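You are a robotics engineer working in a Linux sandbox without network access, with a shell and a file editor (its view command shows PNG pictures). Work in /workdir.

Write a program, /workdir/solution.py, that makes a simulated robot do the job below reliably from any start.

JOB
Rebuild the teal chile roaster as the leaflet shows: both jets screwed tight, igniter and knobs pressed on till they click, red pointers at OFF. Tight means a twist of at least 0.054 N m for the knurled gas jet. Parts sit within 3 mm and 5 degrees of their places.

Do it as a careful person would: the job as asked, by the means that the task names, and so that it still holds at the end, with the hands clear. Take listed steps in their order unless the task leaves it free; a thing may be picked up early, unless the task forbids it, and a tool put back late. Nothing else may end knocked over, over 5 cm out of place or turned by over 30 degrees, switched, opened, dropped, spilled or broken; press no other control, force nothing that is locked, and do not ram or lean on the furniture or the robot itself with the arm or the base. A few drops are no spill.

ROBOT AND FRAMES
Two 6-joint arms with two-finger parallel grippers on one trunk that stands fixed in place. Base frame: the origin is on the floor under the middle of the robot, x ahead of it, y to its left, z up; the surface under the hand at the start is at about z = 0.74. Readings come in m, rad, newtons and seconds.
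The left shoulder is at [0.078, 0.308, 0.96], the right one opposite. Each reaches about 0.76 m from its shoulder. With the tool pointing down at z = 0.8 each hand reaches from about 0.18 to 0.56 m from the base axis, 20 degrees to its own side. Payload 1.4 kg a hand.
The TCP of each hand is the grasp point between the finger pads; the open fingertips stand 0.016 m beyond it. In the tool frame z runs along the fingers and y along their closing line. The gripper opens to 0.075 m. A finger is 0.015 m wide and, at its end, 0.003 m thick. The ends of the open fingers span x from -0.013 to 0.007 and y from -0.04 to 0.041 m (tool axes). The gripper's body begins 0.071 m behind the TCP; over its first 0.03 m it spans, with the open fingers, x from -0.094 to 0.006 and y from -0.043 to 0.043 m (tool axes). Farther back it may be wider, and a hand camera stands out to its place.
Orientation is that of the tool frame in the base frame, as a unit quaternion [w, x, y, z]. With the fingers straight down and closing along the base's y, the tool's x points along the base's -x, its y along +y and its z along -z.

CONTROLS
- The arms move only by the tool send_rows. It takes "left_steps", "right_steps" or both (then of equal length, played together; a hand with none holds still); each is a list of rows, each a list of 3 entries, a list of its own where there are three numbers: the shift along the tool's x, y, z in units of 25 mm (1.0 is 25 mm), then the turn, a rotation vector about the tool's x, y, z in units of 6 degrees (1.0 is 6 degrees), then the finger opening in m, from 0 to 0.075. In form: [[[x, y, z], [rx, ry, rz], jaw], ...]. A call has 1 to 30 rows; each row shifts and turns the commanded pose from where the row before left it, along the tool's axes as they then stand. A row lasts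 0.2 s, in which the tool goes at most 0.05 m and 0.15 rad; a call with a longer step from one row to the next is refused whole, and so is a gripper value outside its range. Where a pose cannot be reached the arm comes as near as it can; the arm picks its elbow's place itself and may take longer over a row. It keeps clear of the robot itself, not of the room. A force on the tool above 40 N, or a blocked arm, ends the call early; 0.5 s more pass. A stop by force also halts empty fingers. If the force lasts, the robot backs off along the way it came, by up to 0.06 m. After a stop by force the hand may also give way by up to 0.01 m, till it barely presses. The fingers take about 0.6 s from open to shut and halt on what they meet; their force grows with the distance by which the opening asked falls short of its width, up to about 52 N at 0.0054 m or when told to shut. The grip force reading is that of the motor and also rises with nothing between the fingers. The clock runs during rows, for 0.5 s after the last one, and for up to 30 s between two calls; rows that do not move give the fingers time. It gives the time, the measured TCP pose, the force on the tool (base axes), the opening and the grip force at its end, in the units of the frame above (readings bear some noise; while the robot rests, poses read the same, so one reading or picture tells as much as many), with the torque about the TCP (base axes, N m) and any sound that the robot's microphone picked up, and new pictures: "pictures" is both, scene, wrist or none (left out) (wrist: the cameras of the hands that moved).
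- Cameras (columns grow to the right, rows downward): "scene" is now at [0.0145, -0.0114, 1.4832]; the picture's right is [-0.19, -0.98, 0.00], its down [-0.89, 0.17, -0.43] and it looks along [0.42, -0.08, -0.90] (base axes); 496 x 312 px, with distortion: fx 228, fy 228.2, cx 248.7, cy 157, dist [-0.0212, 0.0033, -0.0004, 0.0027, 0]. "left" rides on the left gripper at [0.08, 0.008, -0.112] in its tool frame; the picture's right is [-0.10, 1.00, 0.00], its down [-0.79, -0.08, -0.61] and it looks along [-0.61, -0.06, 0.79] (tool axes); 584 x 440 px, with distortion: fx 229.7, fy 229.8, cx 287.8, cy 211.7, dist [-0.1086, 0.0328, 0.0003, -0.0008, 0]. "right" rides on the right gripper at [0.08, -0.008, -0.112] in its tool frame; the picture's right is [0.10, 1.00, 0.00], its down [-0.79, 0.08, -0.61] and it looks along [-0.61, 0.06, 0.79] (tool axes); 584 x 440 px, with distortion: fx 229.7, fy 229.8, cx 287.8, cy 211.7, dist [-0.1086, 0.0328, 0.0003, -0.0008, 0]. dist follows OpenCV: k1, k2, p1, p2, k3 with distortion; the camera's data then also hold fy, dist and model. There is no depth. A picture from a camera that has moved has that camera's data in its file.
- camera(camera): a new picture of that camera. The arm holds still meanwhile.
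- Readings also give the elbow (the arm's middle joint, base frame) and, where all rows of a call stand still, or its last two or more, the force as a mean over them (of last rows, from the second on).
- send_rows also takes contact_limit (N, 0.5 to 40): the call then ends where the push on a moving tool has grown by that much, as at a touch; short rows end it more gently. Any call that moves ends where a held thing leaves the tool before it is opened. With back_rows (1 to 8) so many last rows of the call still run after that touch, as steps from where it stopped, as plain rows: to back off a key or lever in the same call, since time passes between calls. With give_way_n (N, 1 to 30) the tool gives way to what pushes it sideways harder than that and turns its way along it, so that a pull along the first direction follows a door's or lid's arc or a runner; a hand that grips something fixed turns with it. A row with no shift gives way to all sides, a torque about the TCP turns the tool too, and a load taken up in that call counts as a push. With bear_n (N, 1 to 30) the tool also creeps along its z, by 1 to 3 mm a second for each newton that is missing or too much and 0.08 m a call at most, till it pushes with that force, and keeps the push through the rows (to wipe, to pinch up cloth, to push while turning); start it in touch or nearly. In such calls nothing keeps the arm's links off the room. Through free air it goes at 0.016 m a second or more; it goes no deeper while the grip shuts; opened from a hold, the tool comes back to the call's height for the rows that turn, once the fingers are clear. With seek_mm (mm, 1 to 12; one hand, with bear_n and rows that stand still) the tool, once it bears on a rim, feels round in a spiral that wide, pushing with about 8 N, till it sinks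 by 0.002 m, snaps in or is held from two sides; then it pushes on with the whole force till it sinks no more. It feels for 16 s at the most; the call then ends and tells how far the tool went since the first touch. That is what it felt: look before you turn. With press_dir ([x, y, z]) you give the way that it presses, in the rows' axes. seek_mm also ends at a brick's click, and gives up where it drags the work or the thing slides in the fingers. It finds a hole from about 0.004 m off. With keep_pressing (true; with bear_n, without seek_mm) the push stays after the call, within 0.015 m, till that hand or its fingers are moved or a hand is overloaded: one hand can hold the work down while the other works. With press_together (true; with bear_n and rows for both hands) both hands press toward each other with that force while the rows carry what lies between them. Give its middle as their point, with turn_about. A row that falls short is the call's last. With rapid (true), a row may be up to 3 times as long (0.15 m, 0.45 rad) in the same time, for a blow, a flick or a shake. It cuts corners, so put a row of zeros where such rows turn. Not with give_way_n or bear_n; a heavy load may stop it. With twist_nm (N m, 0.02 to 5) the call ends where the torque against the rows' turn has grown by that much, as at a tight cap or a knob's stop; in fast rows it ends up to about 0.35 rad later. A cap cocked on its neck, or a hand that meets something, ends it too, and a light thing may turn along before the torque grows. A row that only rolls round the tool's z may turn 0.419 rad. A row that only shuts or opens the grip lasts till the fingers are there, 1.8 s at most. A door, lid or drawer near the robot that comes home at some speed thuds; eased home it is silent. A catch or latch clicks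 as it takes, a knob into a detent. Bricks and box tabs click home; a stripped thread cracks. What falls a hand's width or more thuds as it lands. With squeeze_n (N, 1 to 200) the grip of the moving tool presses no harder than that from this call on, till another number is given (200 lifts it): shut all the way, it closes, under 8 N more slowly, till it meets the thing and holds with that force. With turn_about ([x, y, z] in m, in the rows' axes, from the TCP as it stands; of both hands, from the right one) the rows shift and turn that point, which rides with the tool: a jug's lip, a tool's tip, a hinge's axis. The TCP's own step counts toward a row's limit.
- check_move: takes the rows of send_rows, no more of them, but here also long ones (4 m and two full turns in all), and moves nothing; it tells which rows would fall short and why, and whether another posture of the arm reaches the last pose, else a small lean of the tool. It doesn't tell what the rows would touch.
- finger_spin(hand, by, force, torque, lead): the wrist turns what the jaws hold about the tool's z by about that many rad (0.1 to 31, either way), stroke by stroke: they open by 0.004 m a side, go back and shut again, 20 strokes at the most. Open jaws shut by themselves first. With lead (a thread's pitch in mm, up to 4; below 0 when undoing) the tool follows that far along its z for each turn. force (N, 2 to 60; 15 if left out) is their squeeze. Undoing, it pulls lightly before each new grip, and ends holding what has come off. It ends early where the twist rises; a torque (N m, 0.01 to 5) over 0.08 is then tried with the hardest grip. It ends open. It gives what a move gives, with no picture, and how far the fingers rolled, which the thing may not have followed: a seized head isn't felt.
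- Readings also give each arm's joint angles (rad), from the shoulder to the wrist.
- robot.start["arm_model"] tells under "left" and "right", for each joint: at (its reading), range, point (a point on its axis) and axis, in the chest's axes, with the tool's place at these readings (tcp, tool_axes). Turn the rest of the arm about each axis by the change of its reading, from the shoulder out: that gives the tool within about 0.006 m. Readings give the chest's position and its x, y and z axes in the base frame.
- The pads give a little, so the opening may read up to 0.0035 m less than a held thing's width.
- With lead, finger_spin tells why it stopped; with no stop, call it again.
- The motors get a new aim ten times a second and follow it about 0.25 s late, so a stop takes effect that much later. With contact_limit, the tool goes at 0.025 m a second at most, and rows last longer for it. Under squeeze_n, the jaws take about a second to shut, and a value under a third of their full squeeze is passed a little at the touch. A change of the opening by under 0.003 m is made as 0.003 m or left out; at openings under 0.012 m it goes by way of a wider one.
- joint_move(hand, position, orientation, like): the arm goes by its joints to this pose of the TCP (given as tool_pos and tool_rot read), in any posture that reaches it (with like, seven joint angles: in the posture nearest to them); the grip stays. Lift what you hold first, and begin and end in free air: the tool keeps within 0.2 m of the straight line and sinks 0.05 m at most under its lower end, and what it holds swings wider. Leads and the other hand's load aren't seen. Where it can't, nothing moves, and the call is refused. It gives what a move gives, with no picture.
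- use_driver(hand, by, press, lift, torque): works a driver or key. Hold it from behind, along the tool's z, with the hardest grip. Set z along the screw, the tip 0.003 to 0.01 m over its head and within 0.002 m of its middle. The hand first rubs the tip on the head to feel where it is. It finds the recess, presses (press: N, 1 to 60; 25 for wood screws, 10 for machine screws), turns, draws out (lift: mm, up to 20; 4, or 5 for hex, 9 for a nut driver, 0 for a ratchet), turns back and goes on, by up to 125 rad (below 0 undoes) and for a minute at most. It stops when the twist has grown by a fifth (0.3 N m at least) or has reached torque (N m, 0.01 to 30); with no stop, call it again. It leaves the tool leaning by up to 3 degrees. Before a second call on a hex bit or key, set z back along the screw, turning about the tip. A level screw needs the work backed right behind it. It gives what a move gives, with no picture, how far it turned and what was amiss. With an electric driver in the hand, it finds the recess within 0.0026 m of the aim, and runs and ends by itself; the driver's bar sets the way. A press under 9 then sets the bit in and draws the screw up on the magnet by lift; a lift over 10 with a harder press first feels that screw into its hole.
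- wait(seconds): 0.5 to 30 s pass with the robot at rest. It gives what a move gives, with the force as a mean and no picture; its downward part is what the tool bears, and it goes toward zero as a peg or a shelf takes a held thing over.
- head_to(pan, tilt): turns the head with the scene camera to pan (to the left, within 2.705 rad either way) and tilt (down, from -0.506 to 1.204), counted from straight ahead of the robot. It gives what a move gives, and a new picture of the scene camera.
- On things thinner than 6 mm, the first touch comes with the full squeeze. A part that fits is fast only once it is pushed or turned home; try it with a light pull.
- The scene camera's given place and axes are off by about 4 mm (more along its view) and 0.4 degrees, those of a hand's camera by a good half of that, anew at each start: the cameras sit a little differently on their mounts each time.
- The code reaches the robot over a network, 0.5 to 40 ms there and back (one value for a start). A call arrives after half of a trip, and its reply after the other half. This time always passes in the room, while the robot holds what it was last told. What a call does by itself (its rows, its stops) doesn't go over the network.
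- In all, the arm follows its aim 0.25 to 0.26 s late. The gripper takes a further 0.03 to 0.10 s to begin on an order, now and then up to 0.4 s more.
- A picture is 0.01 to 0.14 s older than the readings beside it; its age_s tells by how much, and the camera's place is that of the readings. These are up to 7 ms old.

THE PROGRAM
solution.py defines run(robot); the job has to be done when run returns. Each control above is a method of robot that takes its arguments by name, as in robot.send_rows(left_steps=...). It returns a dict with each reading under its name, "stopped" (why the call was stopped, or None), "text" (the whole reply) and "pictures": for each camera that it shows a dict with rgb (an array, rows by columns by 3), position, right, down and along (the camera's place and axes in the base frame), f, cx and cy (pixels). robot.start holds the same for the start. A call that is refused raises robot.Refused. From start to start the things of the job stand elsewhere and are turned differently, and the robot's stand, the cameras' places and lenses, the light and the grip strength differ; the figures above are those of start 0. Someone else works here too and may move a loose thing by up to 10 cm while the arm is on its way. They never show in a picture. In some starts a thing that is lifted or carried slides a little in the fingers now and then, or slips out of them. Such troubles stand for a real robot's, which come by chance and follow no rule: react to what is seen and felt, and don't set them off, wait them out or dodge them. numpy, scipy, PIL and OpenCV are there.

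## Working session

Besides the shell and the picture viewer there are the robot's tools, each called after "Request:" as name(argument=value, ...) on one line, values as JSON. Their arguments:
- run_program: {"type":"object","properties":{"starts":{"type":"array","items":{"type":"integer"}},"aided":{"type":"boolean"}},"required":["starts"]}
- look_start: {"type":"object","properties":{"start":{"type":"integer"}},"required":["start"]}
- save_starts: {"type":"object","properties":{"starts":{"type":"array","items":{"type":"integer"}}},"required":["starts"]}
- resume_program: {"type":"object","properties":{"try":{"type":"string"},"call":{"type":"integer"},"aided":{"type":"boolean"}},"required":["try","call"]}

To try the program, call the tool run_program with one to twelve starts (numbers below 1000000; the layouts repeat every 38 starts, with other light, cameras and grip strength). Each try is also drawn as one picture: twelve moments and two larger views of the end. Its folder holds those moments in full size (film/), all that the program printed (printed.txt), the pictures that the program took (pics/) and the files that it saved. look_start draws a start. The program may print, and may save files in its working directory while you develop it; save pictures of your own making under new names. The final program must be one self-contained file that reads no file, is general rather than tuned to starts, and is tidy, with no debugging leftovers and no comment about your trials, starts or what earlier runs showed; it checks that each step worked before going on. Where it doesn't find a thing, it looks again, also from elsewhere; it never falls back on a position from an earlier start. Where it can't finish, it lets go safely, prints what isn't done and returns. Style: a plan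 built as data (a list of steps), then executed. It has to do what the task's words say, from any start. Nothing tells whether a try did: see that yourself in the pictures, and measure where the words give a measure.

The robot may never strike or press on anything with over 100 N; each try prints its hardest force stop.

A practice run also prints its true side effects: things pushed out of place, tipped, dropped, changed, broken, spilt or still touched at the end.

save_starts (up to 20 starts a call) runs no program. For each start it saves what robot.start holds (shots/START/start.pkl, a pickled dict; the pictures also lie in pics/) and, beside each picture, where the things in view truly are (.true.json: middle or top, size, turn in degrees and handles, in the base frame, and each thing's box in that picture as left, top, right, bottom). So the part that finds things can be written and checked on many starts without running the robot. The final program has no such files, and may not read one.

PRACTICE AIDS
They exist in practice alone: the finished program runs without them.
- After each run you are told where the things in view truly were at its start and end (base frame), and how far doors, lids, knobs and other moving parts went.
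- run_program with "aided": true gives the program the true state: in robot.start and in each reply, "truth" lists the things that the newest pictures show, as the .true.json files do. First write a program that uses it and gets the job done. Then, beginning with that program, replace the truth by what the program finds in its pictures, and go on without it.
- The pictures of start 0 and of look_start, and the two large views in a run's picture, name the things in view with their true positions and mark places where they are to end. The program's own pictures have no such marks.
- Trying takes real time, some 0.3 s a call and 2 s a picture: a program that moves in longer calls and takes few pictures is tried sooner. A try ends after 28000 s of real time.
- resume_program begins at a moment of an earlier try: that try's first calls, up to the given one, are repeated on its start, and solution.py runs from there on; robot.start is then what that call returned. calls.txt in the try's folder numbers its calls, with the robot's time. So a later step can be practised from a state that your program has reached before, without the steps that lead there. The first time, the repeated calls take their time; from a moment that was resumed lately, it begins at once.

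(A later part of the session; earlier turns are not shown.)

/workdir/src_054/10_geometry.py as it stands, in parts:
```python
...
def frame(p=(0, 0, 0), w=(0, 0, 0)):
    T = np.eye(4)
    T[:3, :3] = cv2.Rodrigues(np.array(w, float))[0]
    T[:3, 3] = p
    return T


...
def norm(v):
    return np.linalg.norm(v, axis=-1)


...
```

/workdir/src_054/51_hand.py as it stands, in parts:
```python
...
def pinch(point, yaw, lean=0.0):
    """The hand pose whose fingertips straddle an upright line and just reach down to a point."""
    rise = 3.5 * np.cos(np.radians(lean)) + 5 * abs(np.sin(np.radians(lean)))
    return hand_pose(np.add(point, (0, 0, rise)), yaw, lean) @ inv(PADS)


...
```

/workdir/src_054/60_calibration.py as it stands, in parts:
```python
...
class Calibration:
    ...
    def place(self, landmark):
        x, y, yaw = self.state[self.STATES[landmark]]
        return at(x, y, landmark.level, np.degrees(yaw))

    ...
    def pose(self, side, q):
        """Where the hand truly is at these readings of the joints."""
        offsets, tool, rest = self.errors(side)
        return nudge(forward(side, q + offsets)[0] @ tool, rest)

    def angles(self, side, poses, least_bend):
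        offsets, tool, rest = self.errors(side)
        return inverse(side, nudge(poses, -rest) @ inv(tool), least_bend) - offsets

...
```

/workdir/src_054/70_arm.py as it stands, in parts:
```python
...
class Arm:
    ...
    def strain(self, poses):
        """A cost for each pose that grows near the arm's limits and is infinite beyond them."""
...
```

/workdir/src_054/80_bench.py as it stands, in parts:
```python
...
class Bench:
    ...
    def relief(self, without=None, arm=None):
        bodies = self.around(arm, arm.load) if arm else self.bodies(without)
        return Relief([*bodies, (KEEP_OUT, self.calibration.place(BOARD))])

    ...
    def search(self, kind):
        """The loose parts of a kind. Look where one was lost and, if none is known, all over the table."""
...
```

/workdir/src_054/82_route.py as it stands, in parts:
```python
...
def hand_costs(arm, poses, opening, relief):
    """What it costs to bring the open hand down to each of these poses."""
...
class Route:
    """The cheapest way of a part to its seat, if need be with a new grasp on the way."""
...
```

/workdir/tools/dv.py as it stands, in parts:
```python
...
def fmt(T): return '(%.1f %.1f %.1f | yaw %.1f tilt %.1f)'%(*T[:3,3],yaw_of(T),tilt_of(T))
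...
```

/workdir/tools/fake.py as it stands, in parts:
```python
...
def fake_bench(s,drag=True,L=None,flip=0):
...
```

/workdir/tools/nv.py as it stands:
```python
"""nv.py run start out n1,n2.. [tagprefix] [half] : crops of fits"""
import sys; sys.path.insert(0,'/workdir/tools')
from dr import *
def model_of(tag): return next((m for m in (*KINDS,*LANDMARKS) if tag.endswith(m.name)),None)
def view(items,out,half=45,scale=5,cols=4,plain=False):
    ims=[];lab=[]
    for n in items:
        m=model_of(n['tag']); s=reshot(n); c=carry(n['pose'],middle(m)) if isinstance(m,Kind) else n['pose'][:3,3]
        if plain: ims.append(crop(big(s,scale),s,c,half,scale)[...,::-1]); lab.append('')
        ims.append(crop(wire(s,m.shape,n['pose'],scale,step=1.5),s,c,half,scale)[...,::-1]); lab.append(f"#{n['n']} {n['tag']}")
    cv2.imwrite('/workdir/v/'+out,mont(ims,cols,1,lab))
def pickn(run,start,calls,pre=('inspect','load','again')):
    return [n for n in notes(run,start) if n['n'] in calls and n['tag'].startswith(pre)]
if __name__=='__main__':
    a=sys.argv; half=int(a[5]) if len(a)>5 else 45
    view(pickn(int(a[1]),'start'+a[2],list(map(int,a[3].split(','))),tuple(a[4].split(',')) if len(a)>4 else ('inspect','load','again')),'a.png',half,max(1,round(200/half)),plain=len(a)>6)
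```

View /workdir/v/a.png

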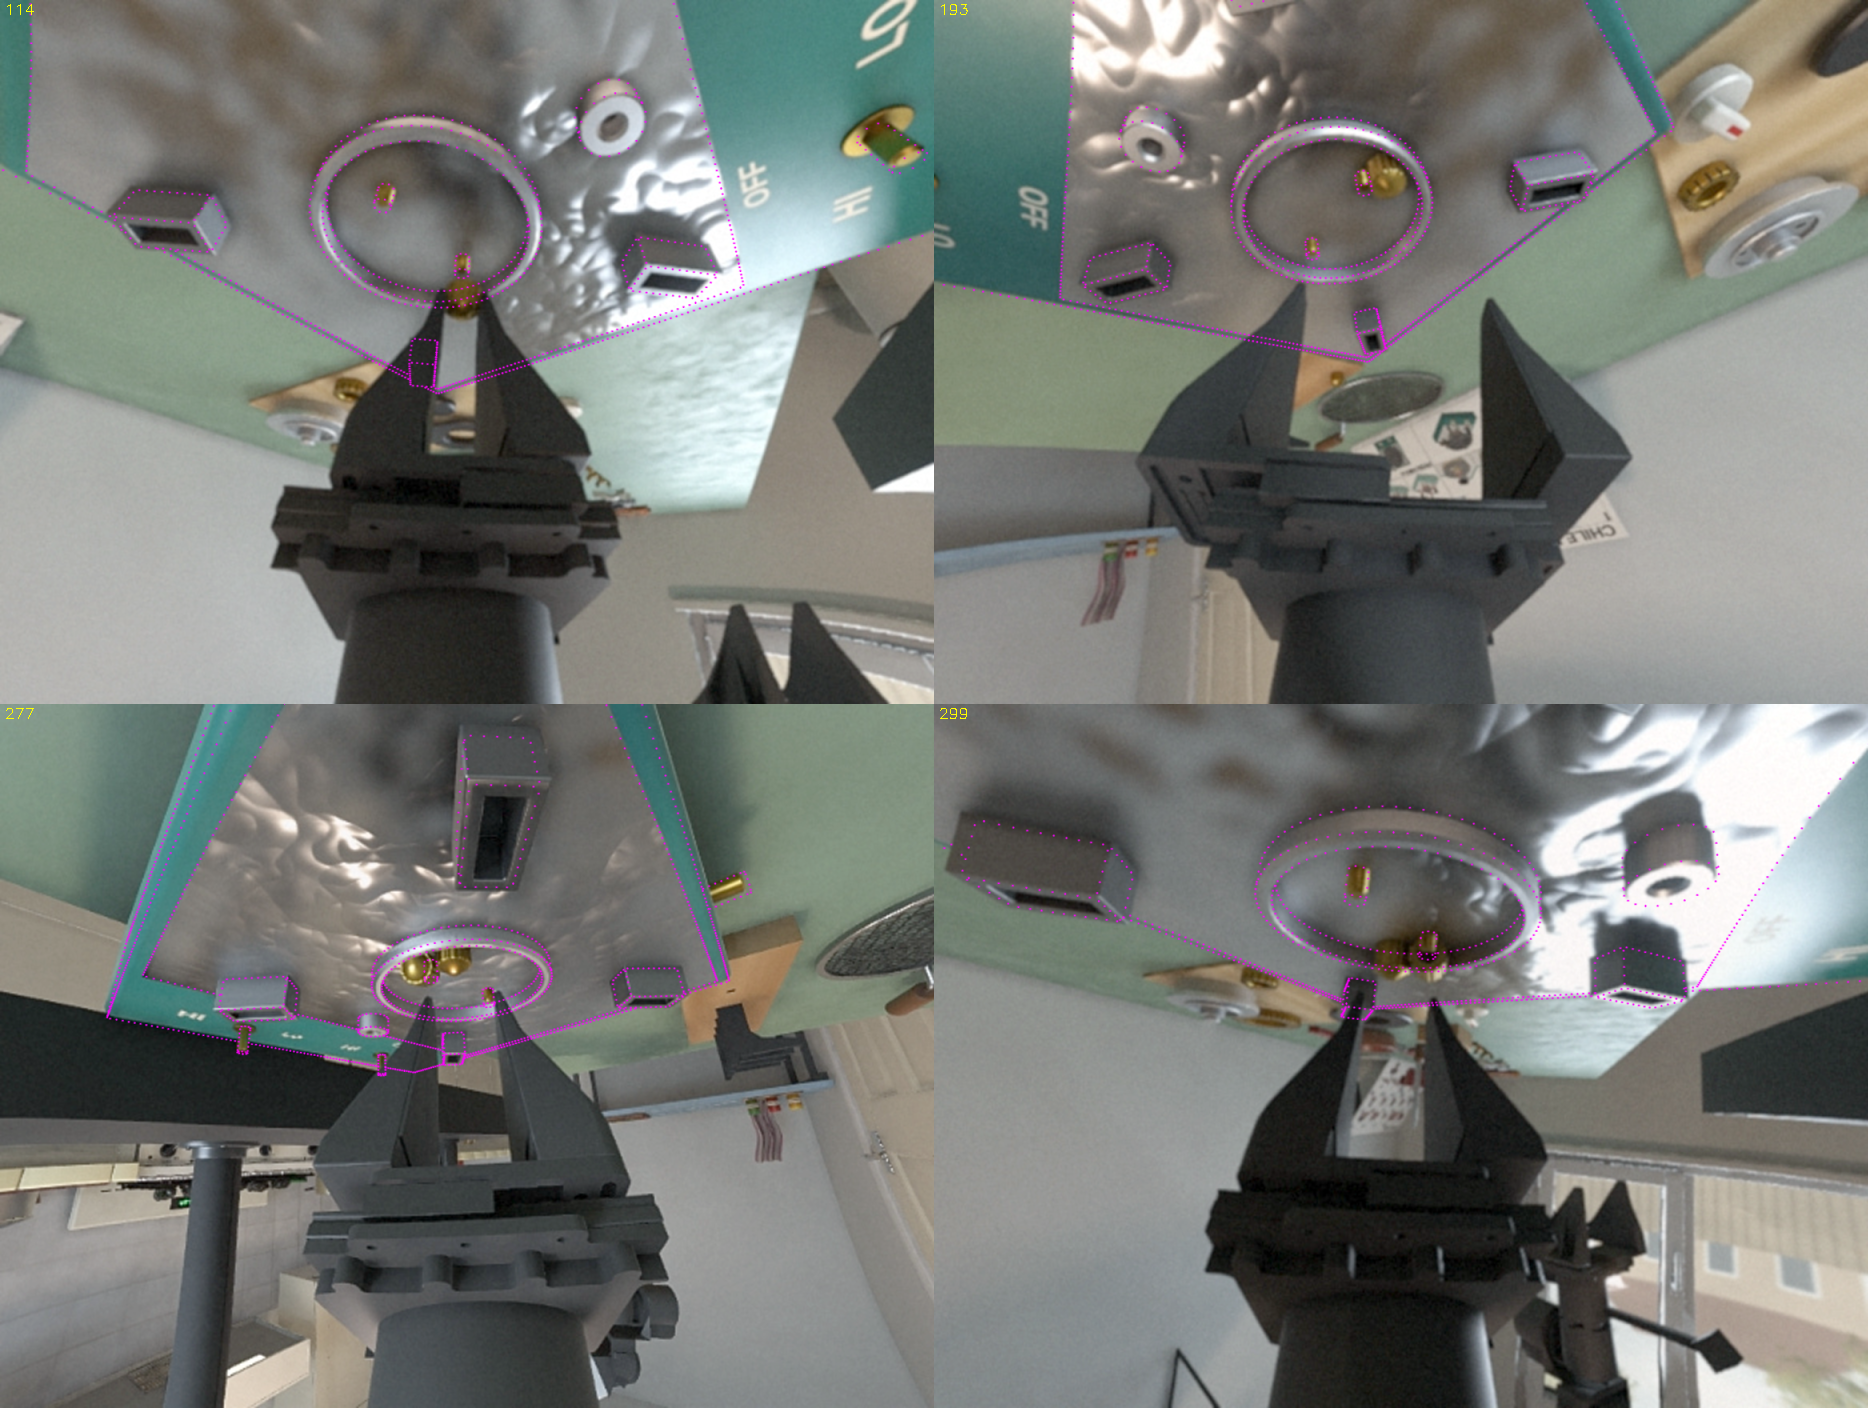

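```bash
cd /workdir/tools; python - <<'E'
from nv import *
it=pickn(54,'start20',[105,114,171,218,227],('again','load'))+pickn(54,'start13',[334],('again','load'))
view(it,'a.png',26,6,6,plain=True)
E
cd ..; for f in runs/05[234]_start*/log.txt; do grep -E "load gas jet.*rel" $f | sed -E "s/^.*load gas jet \([^|]*\| yaw ([-0-9.]*) [^)]*\)/\1/; s|^|$(echo $f | cut -d/ -f2) |; s/\| err \[[^]]*\]//; s/true.*tilt/t/" | tr -s ' ' | cut -c1-120; done | grep -v " t [1-9][0-9]" | python3 -c "
import sys,re,numpy as np
R=[]
for l in sys.stdin:
    m=re.search(r' s(\S+) n(\d+) \((.*?)\|.*rel \[(.*?)\]',l)
    R.append((float(m[1]),*map(float,m[4].split()),l[:12]))
A=np.array([r[:4] for r in R]); print(len(A),A.mean(0),A.std(0))
for r in R:
    if np.hypot(r[1]-A[:,1].mean(),r[2]-A[:,2].mean())>1.9: print(r)
"
```

```text
57 [ 0.80789474 -0.37017544 -0.5122807   0.91403509] [0.09578369 1.21928436 1.17891865 0.93272636]
(0.83, 0.3, 1.6, 1.0, '052_start23 ')
(0.83, 1.9, -1.7, 1.3, '052_start27 ')
(0.67, -2.2, 1.9, 2.3, '052_start27 ')
(0.88, -0.3, 1.9, 2.2, '052_start30 ')
(0.79, -3.6, -1.7, 1.8, '052_start8 3')
(0.69, 2.1, -0.0, 2.0, '053_start27 ')
(0.81, 0.1, 1.5, 0.7, '053_start32 ')
(0.83, -1.9, 1.4, 0.5, '053_start5 -')
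(0.75, -2.2, -1.7, 0.3, '053_start5 1')
(0.88, -1.6, 1.4, 1.4, '054_start17 ')
(0.67, -3.1, -2.4, 2.1, '054_start20 ')
(0.74, -2.3, -2.6, 1.2, '054_start20 ')
(0.9, 2.1, -1.3, 3.8, '054_start25 ')
(0.67, 1.9, -1.8, 0.9, '054_start4 1')
(0.63, 1.3, -3.7, -0.6, '054_start6 6')
```

View /workdir/v/a.png

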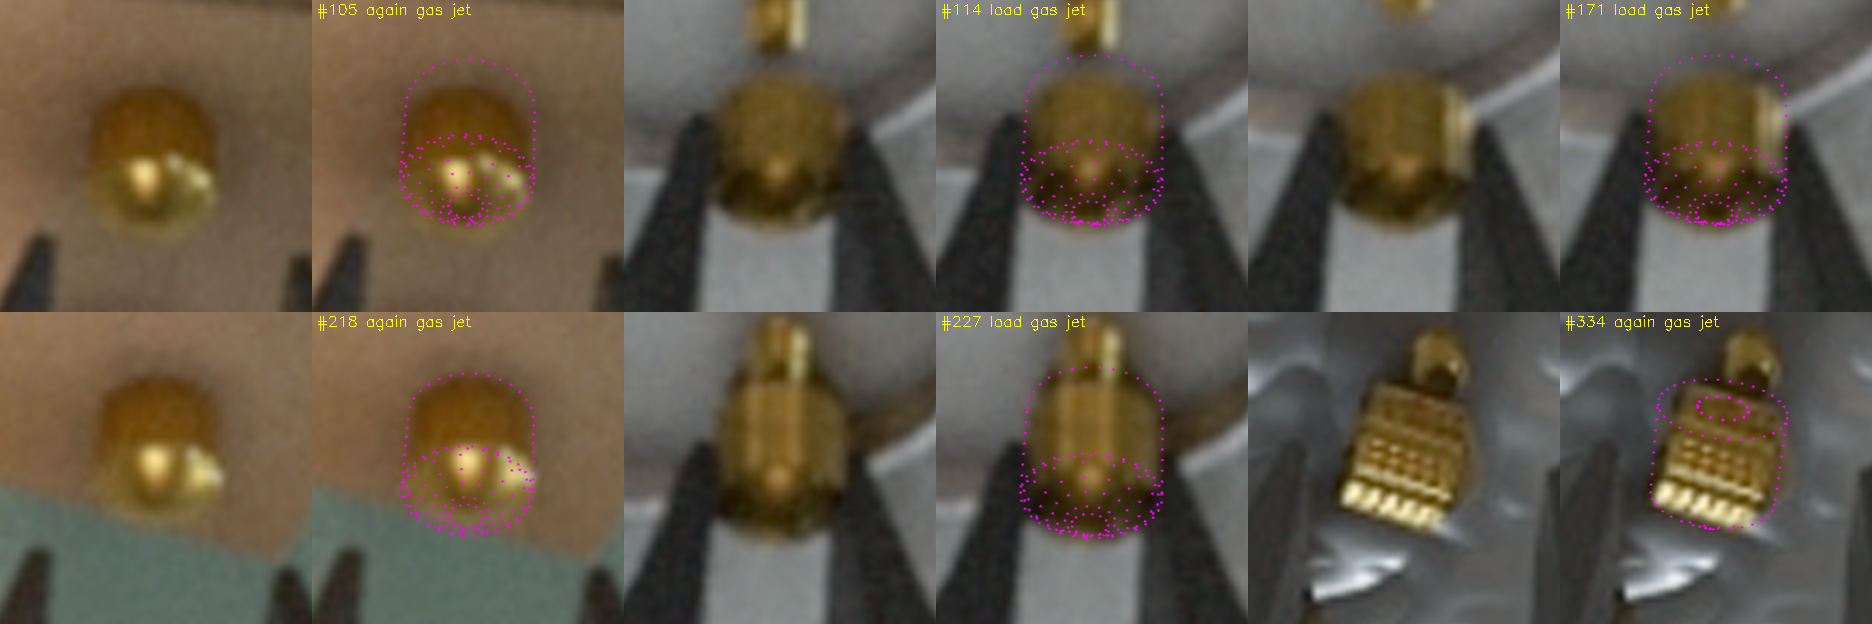

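```bash
cd /workdir/tools; cat > t_far.py <<'E'
from fake import *
for s in range(38):
    b=fake_bench(s); row=[]
    for i,step in enumerate(PLAN):
        if step.kind in (BURNER,LARGE_RING,LARGE_COVER,SMALL_RING,SMALL_COVER,KNOB,SCREEN):
            ps=[p for p in b.loose if p.kind is step.kind]
            r=min((Route(b,p,step) for p in ps),key=lambda r:r.cost); p=r.part; c=r.cost
            old=p.pose; d=old[:3,3]-SHOULDER[r.arm.side]; d[2]=0
            p.pose=frame(8*d/norm(d))@old; c2=Route(b,p,step).cost if c>15 else c; p.pose=old
            if c2>70: row.append('%s %.0f/%.0f at %s'%(step.kind.name,c,c2,old[:2,3].round()))
        else: p=next(p for p in b.loose if p.kind is step.kind)
        b.loose.remove(p); b.fitted.append(step)
    print(s,row,flush=True)
E
timeout 560 python t_far.py | grep -v "\[\]"
```

```text
1 ['burner body 82/92 at [763. 207.]']
11 ['roasting screen 73/74 at [ 625. -437.]']
20 ['large flame ring 154/388 at [755. 410.]']
22 ['burner body 73/82 at [734. 174.]']
23 ['roasting screen 87/96 at [ 672. -364.]']Traceback (most recent call last):
  File "/workdir/tools/t_far.py", line 7, in <module>
    r=min((Route(b,p,step) for p in ps),key=lambda r:r.cost); p=r.part; c=r.cost
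ValueError: min() iterable argument is empty
```

```bash
cd /workdir; python tools/lg.py 54 2 1 1194 1375 | grep -v "^#[0-9]* poised" | cut -c1-185; grep "gas knob" runs/054_start2/log.txt | head -12 | cut -c1-200
```

```text
##### 054_start2
#1194 ===== stand_back real 3020 cpu 248
#1194 ===== seat_part press on the left knob real 3020 cpu 248
#1194 route 0.00 left (443.1 189.9 746.0 | yaw 25.4 tilt 0.0) (444.5 190.6 766.0 | yaw 153.4 tilt 0.0)
#1197 again gas knob s0.96 n128 | err [-1.6 3. 0.3] tilt 0 dyaw 0.2
#1203 gripped 38.60 38.60 (0.8 -0.2 0.2 | -0.2 -0.0 0.0)
#1207 load gas knob s0.81 n143 (0.8 -0.1 -0.3 | -0.3 0.7 -0.3) | err [-3.2 1. 1. ] rel [-2.6 -0.2 1. ] true [-139.9 56.3 27. ] tilt 1 dyaw 0.9
#1214 lowered (0.3 -0.7 12.6 | -0.1 -0.3 0.1) 12.64 w38.6 bend 1.81
#1220 lowered (2.4 -0.9 13.7 | -0.1 -0.1 -0.2) 13.71 w38.6 bend 1.80
#1226 lowered (-2.5 -0.1 11.9 | -0.1 -0.2 0.1) 11.94 w38.6 bend 1.82
#1233 lowered (2.1 1.4 13.8 | -0.0 -0.1 0.1) 13.82 w38.6 bend 1.81
#1241 lowered (-1.4 -1.3 12.0 | 0.0 0.0 -0.4) 11.98 w38.6 bend 1.81
#1247 lowered (-0.0 -1.9 12.7 | 0.2 0.1 -0.1) 12.66 w38.6 bend 1.80
#1253 lowered (0.2 1.8 13.0 | -0.3 -0.2 0.1) 12.95 w38.6 bend 1.82
#1257 load gas knob s0.84 n143 (0.0 -0.1 -0.1 | 0.0 -0.3 -0.3) | err [-3.4 0.4 1.1] rel [-2.7 -0.6 1.1] true [-135.9 57.1 29. ] tilt 2 dyaw 0.9
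#1264 lowered (0.1 -0.7 12.4 | -0.4 -0.3 -0.2) 12.40 w38.6 bend 1.81
#1271 lowered (6.2 -1.5 13.7 | -0.2 -0.3 0.3) 13.67 w38.6 bend 1.79
#1279 lowered (-2.5 -0.6 12.4 | -0.1 -0.6 -0.1) 12.44 w38.6 bend 1.82
#1286 lowered (3.7 2.6 13.5 | 0.1 -0.1 -0.1) 13.54 w38.6 bend 1.80
#1291 lowered (-3.7 -2.1 13.3 | -0.2 -0.2 0.0) 13.29 w38.6 bend 1.81
#1299 lowered (4.3 -3.9 13.7 | -0.2 -0.0 -0.1) 13.74 w38.6 bend 1.78
#1304 lowered (-3.4 0.9 13.2 | -0.2 -0.0 -0.3) 13.18 w38.6 bend 1.82
#1312 lowered (0.3 2.1 12.6 | -0.5 -0.2 0.0) 12.61 w38.6 bend 1.82
#1317 lowered (0.7 -4.9 13.6 | -0.2 -0.3 -0.4) 13.58 w38.6 bend 1.79
#1322 load gas knob s0.57 n137 (-0.3 0.3 0.4 | -0.5 -0.3 0.3) | err [-1.7 2.8 -0.1] tilt 1 dyaw 0.6
#1331 lowered (1.4 0.5 -0.1 | 0.2 0.1 0.0) -0.09 w38.6 bend 1.19
#1334 TROUBLE the gas knob does not go into its seat
#1336 route 3.48 left (398.3 276.1 744.1 | yaw 18.7 tilt 12.0) (396.6 275.5 764.5 | yaw 30.1 tilt 7.2)
#1339 again gas knob s0.80 n125 | err [-3. 4.4 1.8] tilt 12 dyaw 0.4
#1346 gripped 38.60 38.60 (0.8 0.3 0.2 | -0.0 -0.3 -0.1)
#1350 load gas knob s0.76 n133 (0.4 0.2 0.3 | -0.7 -0.4 -0.0) | err [-4.8 2.5 5. ] rel [-3.7 1.5 5. ] true [-138.6 62.2 27. ] tilt 1 dyaw 0.4
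#1355 lowered (-0.5 -1.0 16.8 | -0.1 -0.3 0.2) 16.78 w38.6 bend 1.63
#1359 lowered (2.8 -2.4 16.7 | -0.4 -0.3 0.2) 16.69 w38.6 bend 1.62
#1359 TROUBLE GIVEN UP Overtime()
#1361 ===== stand_back real 3565 cpu 251
#1364 load gas knob s0.64 n134 (-0.1 -0.1 -0.5 | 0.3 -0.6 -0.1) | err [-3.3 5.2 2.8] tilt 12 dyaw 1.2
#1370 lowered (1.2 0.1 1.6 | -0.1 -0.2 0.1) 1.65 w38.6 bend 1.67
#1374 ===== seat_part press on the right knob real 3599 cpu 252
#1374 route 0.00 left (445.1 190.7 746.0 | yaw 25.2 tilt 0.0) (446.5 191.3 766.0 | yaw 0.0 tilt 0.0)
#100 t160 stock gas knob (397.2 276.8 744.1 | yaw 18.0 tilt 11.3) s0.99 n83 2.05 | err [-2.7  3.6 -0.2] tilt 12 dyaw 1.0
#100 t160 stock gas knob (397.1 277.0 744.5 | yaw 18.7 tilt 11.3) s0.96 n83 0.96 | err [-2.7  3.7  0.2] tilt 12 dyaw 1.7
#100 t160 stock gas knob (442.4 189.7 746.1 | yaw 25.9 tilt 0.0) s0.84 n66 1.64 | err [-2.8  2.7  0.1] tilt 0 dyaw 0.9
#100 t160 stock gas knob (441.8 191.2 746.0 | yaw 12.6 tilt 0.1) s0.62 n62 0.62 | err [-3.3  4.2 -0. ] tilt 0 dyaw -12.4
#103 t166 again gas knob (398.8 277.6 745.6 | yaw 18.2 tilt 17.6) s0.83 n79 | err [-2.5  4.2  0.9] tilt 12 dyaw 1.2
#103 t166 again gas knob (442.1 190.1 746.0 | yaw 25.3 tilt 0.0) s0.74 n48 | err [-3.   3.1 -0. ] tilt 0 dyaw 0.3
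#664 t1142 again gas knob (398.0 276.6 744.7 | yaw 20.0 tilt 10.7) s0.83 n55 | err [-1.7  3.3  0.5] tilt 12 dyaw 3.0
#697 t1204 again gas knob (444.5 190.2 746.0 | yaw 25.2 tilt 0.0) s0.77 n60 | err [-0.5  3.2  0. ] tilt 0 dyaw 0.2
#737 t1282 again gas knob (444.7 189.7 746.1 | yaw 26.9 tilt 0.0) s0.82 n59 | err [-0.4  2.6  0.1] tilt 0 dyaw 1.9
#888 t1562 again gas knob (398.7 276.3 744.1 | yaw 20.2 tilt 10.8) s0.89 n54 | err [-1.1  3.3 -0.2] tilt 12 dyaw 3.2
#894 t1571 again gas knob (443.5 189.2 745.9 | yaw 27.4 tilt 0.0) s0.91 n60 | err [-1.6  2.2 -0.1] tilt 0 dyaw 2.4
#900 t1584 again gas knob (400.0 276.2 744.8 | yaw 17.4 tilt 12.7) s0.89 n76 | err [-0.2  3.2  0.4] tilt 12 dyaw 0.4
```

```bash
cd /workdir/tools; sed -i 's/for s in range(38)/for s in range(24,38)/; s/            r=min((Route/            if not ps: b.fitted.append(step); row.append("no "+step.kind.name); continue\n            r=min((Route/' t_far.py; timeout 500 python t_far.py | grep -v "\[\]"; python - <<'E'
from fake import *
b=fake_bench(20)
for step in PLAN[:4]:
    p=next(p for p in b.loose if p.kind is step.kind); b.loose.remove(p); b.fitted.append(step)
p=next(p for p in b.loose if p.kind is LARGE_RING); p.pose=at(760.7,404.6,746)
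print([(q.kind.name,q.pose[:2,3].round()) for q in b.loose], fmt(b.calibration.place(BOARD)))
a=b.arms[0]; rel=b.relief(without=p); g=LARGE_RING.grips[0]
P=(p.pose@LARGE_RING.turns[:,None]@g.poses).reshape(-1,4,4)
c=hand_costs(a,P,g.opening,rel); s=a.strain(P)
for k in np.argsort(c)[:6]: print(fmt(P[k]),'%.0f strain %.0f bend %.2f'%(c[k],s[k],a.angles(P[k])[2]))
P=np.array([p.pose@T@pinch((0,46.6,5.5),y,l) for T in LARGE_RING.turns for y in (0,180) for l in range(50,75,2)])
c=hand_costs(a,P,g.opening,rel); s=a.strain(P)
for k in np.argsort(c)[:6]: print(fmt(P[k]),'%.0f strain %.0f bend %.2f'%(c[k],s[k],a.angles(P[k])[2]))
for k in np.argsort(s)[:3]: print(fmt(P[k]),'%.0f strain %.0f bend %.2f'%(c[k],s[k],a.angles(P[k])[2]))
E
```

```text
27 ['no small flame ring']
35 ['burner body 74/91 at [766. 170.]']
[('large flame ring', array([761., 405.])), ('large flame cover', array([559., 411.])), ('small flame ring', array([592., 230.])), ('small flame cover', array([529., 303.])), ('roasting screen', array([ 672., -214.])), ('gas knob', array([507., 233.])), ('gas knob', array([410., 396.])), ('pan support', array([ 494., -235.])), ('pan support', array([ 494., -275.])), ('pan support', array([ 494., -315.])), ('pan support', array([ 494., -355.]))] (606.5 344.0 740.0 | yaw 0.0 tilt 0.0)
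(721.1 430.9 766.0 | yaw 45.0 tilt 55.0) 168 strain 65 bend 0.30
(729.3 440.3 766.0 | yaw 30.0 tilt 55.0) 362 strain 31 bend 0.49
(739.6 362.0 766.0 | yaw -15.0 tilt 55.0) 363 strain 32 bend 0.49
(751.3 358.0 766.0 | yaw -0.0 tilt 55.0) 369 strain 36 bend 0.45
(739.6 447.2 766.0 | yaw 15.0 tilt 55.0) 373 strain 39 bend 0.43
(775.5 448.9 768.8 | yaw 165.0 tilt 20.0) inf strain inf bend 0.25
(721.0 430.8 765.8 | yaw 45.0 tilt 56.0) 223 strain 51 bend 0.36
(729.7 440.5 766.5 | yaw 30.0 tilt 52.0) 227 strain 61 bend 0.32
(740.0 361.9 766.5 | yaw -15.0 tilt 52.0) 231 strain 63 bend 0.31
(727.5 439.2 762.6 | yaw 30.0 tilt 72.0) 326 strain 2 bend 0.91
(727.7 439.3 763.1 | yaw 30.0 tilt 70.0) 326 strain 3 bend 0.89
(737.6 362.5 762.6 | yaw -15.0 tilt 72.0) 326 strain 2 bend 0.90
(727.4 439.2 762.2 | yaw 30.0 tilt 74.0) inf strain 1 bend 0.93
(737.4 362.6 762.2 | yaw -15.0 tilt 74.0) inf strain 2 bend 0.93
(749.1 358.0 762.2 | yaw -0.0 tilt 74.0) inf strain 2 bend 0.92
```

```bash
cd /workdir; python tools/lg.py 54 2 1 644 900 | grep -v "^#[0-9]* poised\|again gas knob\|again roasting\|missing [sgri]" | cut -c1-185
```

```text
##### 054_start2
#644 inspect small flame cover s0.95 n46 | err [-0.6 1. -1.9] rel [ 1. -0.1 -1.9] true [-0.6 0.9 44. ] tilt 0
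#644 confirm [ 0.2 0.8 -1.9] 1.67 0.14
#644 verdict True True [-0.5 0.9 0. ] 0
#644 ===== seat_part put in the back left pan support real 1574 cpu 48
#644 route 30.00 right (453.0 -358.1 746.0 | yaw 2.2 tilt 0.0) (454.5 -358.0 786.0 | yaw 172.9 tilt 0.0)
#648 again pan support s0.97 n127 | err [-2.1 -2.7 0.4] tilt 0 dyaw 0.5
#653 gripped 7.30 7.60 (-0.3 -0.3 -0.3 | 0.1 0.1 0.0)
#654 station 25.03 False (274.8 72.6 801.0 | yaw -42.4 tilt 0.0)
#655 INJECTED pan support (450.0 -356.9 811.4 | yaw -73.7 tilt 0.6) -> [275.1 66.5 886.2]
#657 TROUBLE the right arm stopped: the held thing left the tool (injected)
#664 missing pan support truly [250. 96. 842.] -42.0 110
#664 route 25.00 right (452.9 -396.9 746.0 | yaw 1.2 tilt 0.0) (454.4 -396.8 786.0 | yaw -179.8 tilt 0.0)
#668 again pan support s1.00 n166 | err [-1.6 -3.4 0.4] tilt 0 dyaw 0.6
#672 gripped 7.30 7.60 (0.8 0.1 0.3 | 0.0 0.1 0.0)
#673 station 25.05 False (274.6 72.2 801.0 | yaw -42.4 tilt 0.0)
#681 load pan support s0.93 n27 (-3.1 0.0 2.2 | -0.0 0.1 0.0) | err [-2.2 0.3 1.2] rel [-0.4 -0.3 1.2] true [-55.7 57.9 40.5] tilt 0 dyaw -0.1
#685 lowered (4.5 13.5 -3.1 | 1.5 -0.9 -0.2) -3.12 w7.3 bend 1.17
#688 route 0.25 left (278.3 85.5 797.9 | yaw -42.5 tilt 1.7) (278.8 83.5 837.9 | yaw 165.8 tilt 1.7)
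#692 again pan support s0.42 n84 | err [27.9 12.2 14.7] rel [30.2 10.1 14.7] true [-77.1 52. -21.5] tilt 112 dyaw -11.4
#692 TROUBLE the pan support is not where it was
#697 missing pan support truly [191. 138. 768.] 103.0 90
#697 missing pan support truly [272. 51. 817.] 142.0 112
#697 route 30.00 right (451.6 -319.7 746.0 | yaw 1.2 tilt 0.0) (453.1 -319.6 786.0 | yaw 179.2 tilt 0.0)
#701 again pan support s0.90 n132 | err [-1.2 -3. 0.5] tilt 0 dyaw -0.1
#706 gripped 7.30 7.60 (0.6 -0.0 -0.0 | 0.0 -0.0 0.2)
#707 station 25.01 False (274.4 71.9 801.0 | yaw -42.3 tilt 0.0)
#715 load pan support s0.67 n35 (0.7 -0.0 35.3 | -0.0 4.0 0.0) | err [ -2.3 0.1 -24.1] rel [ -0.5 -0.2 -24.1] true [-56.7 57.9 24.5] tilt 1 dyaw -0.3
#725 lowered (-0.2 0.8 1.5 | 0.2 -0.1 -0.0) 1.47 w7.3 bend 1.10
#728 route 0.00 left (274.1 72.4 801.0 | yaw -42.3 tilt 0.0) (275.2 71.3 841.0 | yaw 0.0 tilt 0.0)
#732 again pan support s0.41 n76 | err [-4.4 24.5 5.5] rel [-1.5 24.1 5.5] true [-54.1 30.7 -4.5] tilt 37 dyaw 24.2
#732 TROUBLE the pan support is not where it was
#737 missing pan support truly [296. 31. 834.] 109.0 37
#737 missing pan support truly [191. 138. 768.] 103.0 90
#737 missing pan support truly [268. 50. 817.] 148.0 108
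#737 route 25.00 right (450.4 -280.1 746.0 | yaw 1.2 tilt 0.0) (451.9 -280.1 786.0 | yaw 177.0 tilt 0.0)
#741 again pan support s0.74 n116 | err [-1.1 -4.3 0.4] tilt 0 dyaw -1.5
#746 gripped 7.30 7.60 (0.2 -0.1 -0.1 | -0.1 -0.0 -0.1)
#747 station 25.01 False (274.3 71.8 801.0 | yaw -42.4 tilt 0.0)
#755 load pan support s0.33 n33 (-1.3 0.0 0.3 | -0.0 0.0 0.0) | err [-3.4 0.9 8.3] rel [-1.5 0.6 8.3] true [-55.6 60.9 24.5] tilt 0 dyaw -0.4
#761 lowered (1.3 4.5 29.9 | 1.4 0.1 -0.2) 29.92 w7.3 bend 1.14
#770 load pan support s0.63 n31 (-3.6 0.0 5.9 | -0.0 0.6 0.0) | err [-1.5 -0.4 1.3] rel [ 0.3 -0.8 1.3] true [-59.1 51. 24.5] tilt 1 dyaw 0.5
#776 lowered (-0.3 -3.6 24.0 | -0.5 0.3 0.2) 24.03 w7.3 bend 1.13
#785 load pan support s0.64 n32 (0.5 0.0 1.1 | -0.0 0.6 -0.0) | err [-2.6 -0.5 -0.2] rel [-0.8 -0.9 -0.2] true [-54.5 61.8 25.5] tilt 1 dyaw -0.4
#791 lowered (2.8 7.4 23.0 | 1.2 -0.9 -0.1) 23.04 w7.3 bend 1.13
#800 load pan support s0.71 n32 (0.6 -0.0 -0.7 | 0.0 0.7 -0.0) | err [-2.1 -0.9 -0. ] rel [-0.3 -1.3 -0. ] true [-60.7 59.1 25.5] tilt 1 dyaw 0.0
#806 lowered (-1.7 1.9 23.6 | 0.5 0.6 0.3) 23.59 w7.3 bend 1.12
#815 load pan support s0.75 n32 (0.8 -0.0 -0.3 | 0.0 0.4 -0.0) | err [-2.6 -0.9 0.4] rel [-0.9 -1.2 0.4] true [-58.7 59. 25.5] tilt 1 dyaw -0.2
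#816 TROUBLE GIVEN UP Overtime()
#824 load pan support s0.84 n27 (0.3 0.0 1.2 | -0.0 -0.1 -0.0) | err [-2.1 -0.2 0.4] rel [-0.4 -0.4 0.4] true [-59.7 59.1 49.5] tilt 1 dyaw -0.3
#824 ===== stand_back real 2163 cpu 76
#834 load pan support s0.94 n52 (1.4 -0.0 -5.4 | 0.0 -0.8 0.0) | err [-1. -2.2 2.8] tilt 1 dyaw -0.4
#845 lowered (0.6 0.9 2.5 | -0.0 -0.2 0.1) 2.54 w7.3 bend 1.20
#849 ===== seat_part put in the back right pan support real 2235 cpu 76
#849 route 0.00 right (450.2 -277.2 746.0 | yaw -0.4 tilt 0.0) (451.7 -277.2 786.0 | yaw 0.0 tilt 0.0)
#852 again pan support s0.86 n164 | err [-2. -1.4 0.6] tilt 0 dyaw 0.8
#856 gripped 7.60 7.60 (-0.1 0.3 -0.4 | 0.1 -0.3 0.0)
#865 load pan support s0.93 n29 (-2.4 0.0 -0.1 | -0.0 2.1 0.0) | err [-1.7 0.3 1.1] rel [0.9 0.2 1.1] true [ 52.3 -59. 23.5] tilt 1 dyaw 0.6
#874 lowered (0.2 0.0 0.9 | -0.1 -0.1 0.1) 0.86 w7.3 bend 1.16
#881 inspect pan support s0.97 n64 | err [-1.1 0.5 0.8] rel [1.5 0.4 0.8] true [ 56.4 -58.2 0.5] tilt 0 dyaw -0.5
#884 inspect pan support s0.96 n100 | err [-0.1 -1.2 -1.1] rel [ 2.3 -1. -1.1] true [ 56.4 -58.2 0.5] tilt 0 dyaw -0.3
#884 confirm [ 0.1 -0.9 -1.7] 0.53 0.04
#884 verdict True True [-1.9 0.1 -0.5] 0
#884 ===== seat_part put in the front left pan support real 2323 cpu 78
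#888 missing pan support truly [287. 30. 835.] 112.0 65
#888 missing pan support truly [192. 138. 767.] 104.0 90
#888 missing pan support truly [257. 47. 814.] 133.0 106
#891 missing pan support truly [287. 30. 835.] 112.0 65
#891 missing pan support truly [192. 138. 767.] 104.0 90
#891 missing pan support truly [257. 47. 814.] 133.0 106
#894 missing pan support truly [287. 30. 835.] 112.0 65
#894 missing pan support truly [192. 138. 767.] 104.0 90
#894 missing pan support truly [257. 47. 814.] 133.0 106
#897 missing pan support truly [287. 30. 835.] 112.0 65
#897 missing pan support truly [192. 138. 767.] 104.0 90
#897 missing pan support truly [257. 47. 814.] 133.0 106
#900 missing pan support truly [287. 30. 835.] 112.0 65
#900 missing pan support truly [192. 138. 767.] 104.0 90
#900 missing pan support truly [257. 47. 814.] 133.0 106
```

```bash
cd /workdir; F='^#[0-9]* poised|again gas knob|again roasting|missing [sgri]|inspect|confirm|sight'; python tools/lg.py 54 13 1 884 1254 | grep -Ev "$F" | cut -c1-165 | awk '{k=$0; sub(/^#[0-9]+ /,"",k); if (!(k in s)) print; s[k]=1}'; python tools/lg.py 54 28 1 637 920 | grep -Ev "$F" | cut -c1-165 | awk '{k=$0; sub(/^#[0-9]+ /,"",k); if (!(k in s)) print; s[k]=1}'
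```

```text
##### 054_start13
#887 again pan support s0.98 n170 | err [-2.3 -3. 0.6] tilt 0 dyaw 0.6
#894 gripped 7.50 7.60 (0.8 -0.1 -0.1 | -0.0 0.0 0.1)
#896 INJECTED pan support (447.5 -416.0 813.0 | yaw 159.7 tilt 0.1) -> [ 448.5 -419.3 893.4]
#898 TROUBLE the right arm stopped: the held thing left the tool (injected)
#904 missing pan support truly [ 477. -412. 761.] -180.0 69
#904 again pan support s0.98 n64 | err [-0.5 -2.4 0.6] tilt 0 dyaw 0.4
#904 again gas jet s0.98 n41 | err [-1.1 -3.2 0.3] tilt 90
#904 route 0.00 right (443.8 -415.3 746.0 | yaw 0.7 tilt 0.0) (445.3 -415.3 786.0 | yaw 0.0 tilt 0.0)
#907 again pan support s0.85 n101 | err [-17.3 -2.8 24.1] tilt 69 dyaw 0.7
#913 gripped 7.70 7.60 (0.4 -0.2 0.6 | -0.2 -0.1 -0.1)
#922 load pan support s0.15 n29 (-0.7 0.0 0.9 | 0.0 1.3 -0.0) | err [ 10.2 -13.3 18.7] rel [ 13.2 -13.2 18.7] true [ 42.1 -40.6 11.5] tilt 60 dyaw 0.8
#931 lowered (1.6 -0.1 7.2 | 0.1 -0.7 -0.2) 7.21 w7.7 bend 1.35
#947 verdict False False [-14.2 17.8 1.5] 41
#947 TROUBLE the pan support does not sit right
#949 route 0.18 right (421.8 -90.2 808.1 | yaw 129.0 tilt 1.2) (420.7 -89.9 848.1 | yaw 29.3 tilt 1.2)
#952 again pan support s0.61 n98 | err [ 18.2 -26.6 6.1] rel [ 22.3 -25.6 6.1] true [ 44.1 -40.4 2.5] tilt 41 dyaw 4.2
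#958 gripped 7.70 7.60 (-0.3 0.1 0.7 | -0.2 0.0 0.1)
#967 load pan support s0.07 n26 (-0.1 0.0 0.2 | -0.0 -0.1 0.0) | err [ 19.3 -24.7 8.7] rel [ 23.4 -23.6 8.7] true [ 35.4 -33.1 24.5] tilt 44 dyaw 2.5
#978 lowered (-1.7 2.4 -2.6 | 0.5 0.6 0.1) -2.65 w7.5 bend 1.36
#994 verdict False False [-20.9 25.3 6.5] 19
#999 missing pan support truly [390. -47. 846.] -50.0 19
#999 route 5.00 right (446.0 -334.1 746.0 | yaw 0.4 tilt 0.0) (447.5 -334.1 786.0 | yaw 0.0 tilt 0.0)
#1002 again pan support s0.99 n170 | err [-1.9 -3.1 0.6] tilt 0 dyaw 0.7
#1005 gripped 7.50 7.60 (0.6 0.0 -1.1 | -0.2 0.0 0.1)
#1014 load pan support s0.91 n22 (-0.9 0.0 -1.9 | -0.0 -0.4 0.0) | err [-1.4 0.2 2.5] rel [ 0.7 -0.8 2.5] true [ 63.7 -57.8 34.5] tilt 1 dyaw 0.2
#1020 lowered (5.6 1.8 29.3 | 0.9 -1.2 -0.2) 29.27 w7.5 bend 1.31
#1029 load pan support s0.20 n11 (0.3 0.0 1.9 | -0.0 1.8 0.0) | err [-2.3 -0.5 -0.7] rel [-0.1 -1.1 -0.7] true [ 37.1 -64.1 1.5] tilt 7 dyaw -0.0
#1039 lowered (-10.5 -8.0 1.0 | -2.0 1.6 -0.2) 0.96 w7.5 bend 1.37
#1055 verdict False False [ -3.8 1.4 -18.5] 90
#1058 missing pan support truly [406. -71. 821.] -60.0 90
#1058 missing pan support truly [449. -41. 804.] -98.0 90
#1058 route 0.00 right (446.2 -294.7 746.0 | yaw 0.0 tilt 0.0) (447.7 -294.7 786.0 | yaw -179.4 tilt 0.0)
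#1059 TROUBLE GIVEN UP Overtime()
#1061 ===== stand_back real 2821 cpu 131
#1062 ===== seat_part put in the front left pan support real 2823 cpu 131
#1065 again pan support s0.98 n170 | err [-2.5 -3.4 0.6] tilt 0 dyaw 0.5
#1069 gripped 7.50 7.60 (0.3 0.1 0.7 | 0.2 0.1 0.2)
#1078 load pan support s0.98 n30 (-2.9 0.0 0.7 | 0.0 0.5 0.0) | err [-1.6 0.7 0.6] rel [0.4 0.2 0.6] true [-59.7 56.5 27.5] tilt 1 dyaw 0.5
#1085 lowered (-0.4 2.3 16.2 | 0.5 -0.2 0.1) 16.23 w7.5 bend 1.26
#1096 lowered (1.6 -1.4 0.4 | 0.0 0.0 0.3) 0.38 w7.5 bend 1.29
#1105 verdict True True [ 1.5 -0.6 -0.5] 0
#1105 ===== seat_part put in the front right pan support real 2882 cpu 132
#1165 TROUBLE no pan support is to be found
#1231 route 250.93 right (378.0 -0.9 845.9 | yaw -135.2 tilt 88.9) (401.7 -39.6 860.2 | yaw -93.6 tilt 30.5)
#1231 TROUBLE the pan support lies where no hand can take it
#1234 route 439.98 right (376.8 -3.6 845.6 | yaw -128.8 tilt 89.1) (401.3 -41.8 859.6 | yaw -104.4 tilt 32.1)
#1237 route 517.27 right (342.9 -27.1 844.9 | yaw 34.6 tilt 85.1) (366.6 -67.2 854.5 | yaw -68.3 tilt 35.1)
#1254 ===== stand_back real 3248 cpu 213
##### 054_start28
#640 again pan support s0.99 n171 | err [-4.3 -1.7 0.6] tilt 0 dyaw 0.1
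#644 gripped 7.40 7.60 (-0.2 -0.3 1.5 | 0.1 -0.2 0.1)
#646 INJECTED pan support (435.8 -405.7 811.9 | yaw -27.6 tilt 0.4) -> [ 447.3 -384.1 908.2]
#648 TROUBLE the right arm stopped: the held thing left the tool (injected)
#654 missing pan support truly [ 471. -406. 761.] 178.0 70
#654 again pan support s0.96 n68 | err [-3.2 -1.3 0.5] tilt 0 dyaw -0.4
#654 route 0.00 right (436.4 -406.3 746.0 | yaw -2.9 tilt 0.0) (437.9 -406.4 786.0 | yaw 0.0 tilt 0.0)
#657 again pan support s0.91 n171 | err [-19. -2.4 23.4] tilt 70 dyaw -1.2
#661 gripped 7.70 7.60 (-1.1 0.4 -0.7 | -0.0 -0.1 -0.0)
#670 load pan support s0.13 n28 (-1.0 0.0 0.7 | 0.0 1.7 -0.0) | err [ 6.5 -10.2 20.7] rel [ 10.6 -10.9 20.7] true [ 41.8 -39.6 13.5] tilt 68 dyaw 0.4
#678 lowered (-0.8 3.3 5.7 | 0.6 -0.3 0.2) 5.71 w7.7 bend 1.33
#680 ** send_rows right hand out of reach, approached as far as the arm can: row 1 (row 1: the arm can't take that pose from this posture; short by 0.0 m and 0.07 ra
#695 verdict False False [-16.6 19.7 -0.5] 44
#695 TROUBLE the pan support does not sit right
#697 route 0.18 right (419.8 -86.6 807.3 | yaw 124.7 tilt 1.2) (418.9 -84.5 847.3 | yaw 60.9 tilt 1.2)
#700 again pan support s0.65 n95 | err [ 17.6 -23.8 5.5] rel [ 23.1 -23.2 5.5] true [ 41.7 -38.6 0.5] tilt 44 dyaw -3.0
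#704 gripped 7.40 7.60 (-0.3 0.4 -0.8 | -0.0 0.2 0.2)
#713 load pan support s0.14 n33 (-2.3 0.0 1.2 | 0.0 1.9 -0.0) | err [ 15. -21.9 2.9] rel [ 20.4 -21.6 2.9] true [ 37.4 -36. 24.5] tilt 44 dyaw 0.6
#722 lowered (2.3 -4.7 4.0 | -0.4 -0.5 -0.4) 3.99 w7.4 bend 1.33
#738 verdict False False [-19.6 19.4 -0.5] 43
#738 route 0.46 right (423.8 -93.5 805.0 | yaw 128.1 tilt 3.1) (421.0 -91.2 844.9 | yaw 170.5 tilt 3.1)
#741 again pan support s0.67 n92 | err [ 17.3 -23.6 4.7] rel [ 22.7 -23.1 4.7] true [ 38.7 -38.9 0.5] tilt 43 dyaw 2.6
#745 gripped 7.60 7.60 (-0.3 0.1 0.7 | 0.2 -0.0 0.1)
#754 load pan support s0.75 n48 (-10.5 0.0 -16.5 | 0.0 37.4 -0.0) | err [-2. 0.8 -0.9] rel [ 1. -0.8 -0.9] true [ 35.3 -35.2 24.5] tilt 39 dyaw 0.1
#754 TROUBLE the pan support has turned in the fingers
#762 load pan support s0.88 n50 (-0.2 0.0 -1.2 | 0.0 2.5 -0.0) | err [-2.4 0.8 -1.4] rel [ 0.7 -0.8 -1.4] true [ 32.5 -37.5 47.5] tilt 39 dyaw -0.6
#762 station 1209.82 False (421.4 -89.7 801.0 | yaw -51.3 tilt 0.0)
#770 load pan support s0.86 n51 (0.4 0.0 -0.4 | -0.0 -0.3 -0.0) | err [-2.7 -0.3 -1.1] rel [ 0.9 -1.8 -1.1] true [ 61.1 -60.7 31.5] tilt 4 dyaw -0.4
#778 lowered (1.8 0.4 8.5 | 0.0 -0.5 -0.1) 8.55 w7.6 bend 1.04
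#781 route 0.62 right (428.0 -95.0 815.1 | yaw 130.4 tilt 4.1) (425.0 -91.8 854.9 | yaw 139.0 tilt 4.1)
#784 again pan support s0.63 n91 | err [34.9 21. 42.7] rel [35.9 23.4 42.7] true [ 27.6 -86.3 -26.5] tilt 105 dyaw 5.6
#784 TROUBLE the pan support is not where it was
#786 route 1.74 right (420.7 -88.9 813.1 | yaw 131.6 tilt 11.6) (425.7 -93.2 852.6 | yaw 144.1 tilt 11.6)
#789 again pan support s0.57 n92 | err [35. 17.2 43.3] rel [36.4 19.5 43.3] true [ 27.6 -86.3 -26.5] tilt 105 dyaw 11.5
#792 gripped 0.00 7.60 (0.3 -0.6 0.2 | -0.0 -0.3 -0.1)
#792 TROUBLE the fingers did not close on the part
#795 route 3.21 right (420.3 -91.3 813.4 | yaw 137.5 tilt 13.7) (427.7 -96.4 853.3 | yaw 9.3 tilt 4.0)
#798 again pan support s0.24 n63 | err [34.5 14.7 43.8] rel [36.3 17. 43.8] true [ 27.6 -86.3 -26.5] tilt 105 dyaw 4.7
#803 missing pan support truly [ 379. -101. 812.] -54.0 105
#803 route 5.00 right (442.0 -284.9 746.0 | yaw -3.0 tilt 0.0) (443.5 -285.0 786.0 | yaw -176.1 tilt 0.0)
#806 again pan support s0.96 n171 | err [-4.5 -0.6 0.6] tilt 0 dyaw 0.7
#810 gripped 7.40 7.60 (0.6 0.5 1.5 | 0.2 -0.1 0.2)
#812 TROUBLE GIVEN UP Overtime()
#820 load pan support s0.91 n33 (-1.8 0.0 -0.0 | -0.0 1.4 0.0) | err [-2.6 1. 0.4] rel [ 0.6 -0.5 0.4] true [ 53.8 -58.4 53.5] tilt 1 dyaw -0.1
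#820 ===== stand_back real 2159 cpu 61
#828 load pan support s0.64 n69 (0.4 -0.0 -6.3 | 0.0 -4.0 -0.0) | err [-5.2 -1.3 7.4] tilt 2 dyaw -0.6
#837 lowered (1.5 0.5 6.2 | -0.1 -0.3 0.3) 6.19 w7.4 bend 1.23
#847 lowered (1.6 -0.2 6.2 | -0.0 0.1 0.1) 6.23 w7.4 bend 1.22
#855 lowered (-0.4 -1.5 6.4 | -0.1 -0.3 -0.1) 6.37 w7.4 bend 1.25
#865 lowered (-0.1 2.1 6.2 | 0.1 -0.0 -0.2) 6.24 w7.4 bend 1.24
#875 lowered (0.3 -2.2 6.4 | 0.0 -0.2 0.1) 6.38 w7.4 bend 1.24
#886 lowered (1.2 -1.8 6.4 | -0.0 0.1 0.3) 6.35 w7.4 bend 1.23
#897 lowered (-0.2 1.6 6.3 | 0.2 -0.1 0.1) 6.33 w7.4 bend 1.24
#908 load pan support s0.63 n48 (-0.9 -0.0 0.0 | 0.0 2.7 -0.0) | err [-2.5 -1.7 5.2] tilt 3 dyaw -0.3
#915 lowered (1.0 -0.9 4.5 | 0.1 -0.5 -0.1) 4.55 w7.4 bend 1.33
#919 ===== seat_part put in the front left pan support real 2460 cpu 67
#919 route 3.82 right (439.5 -327.1 746.0 | yaw -1.3 tilt 0.0) (441.0 -327.2 786.0 | yaw -173.6 tilt 0.0)
```

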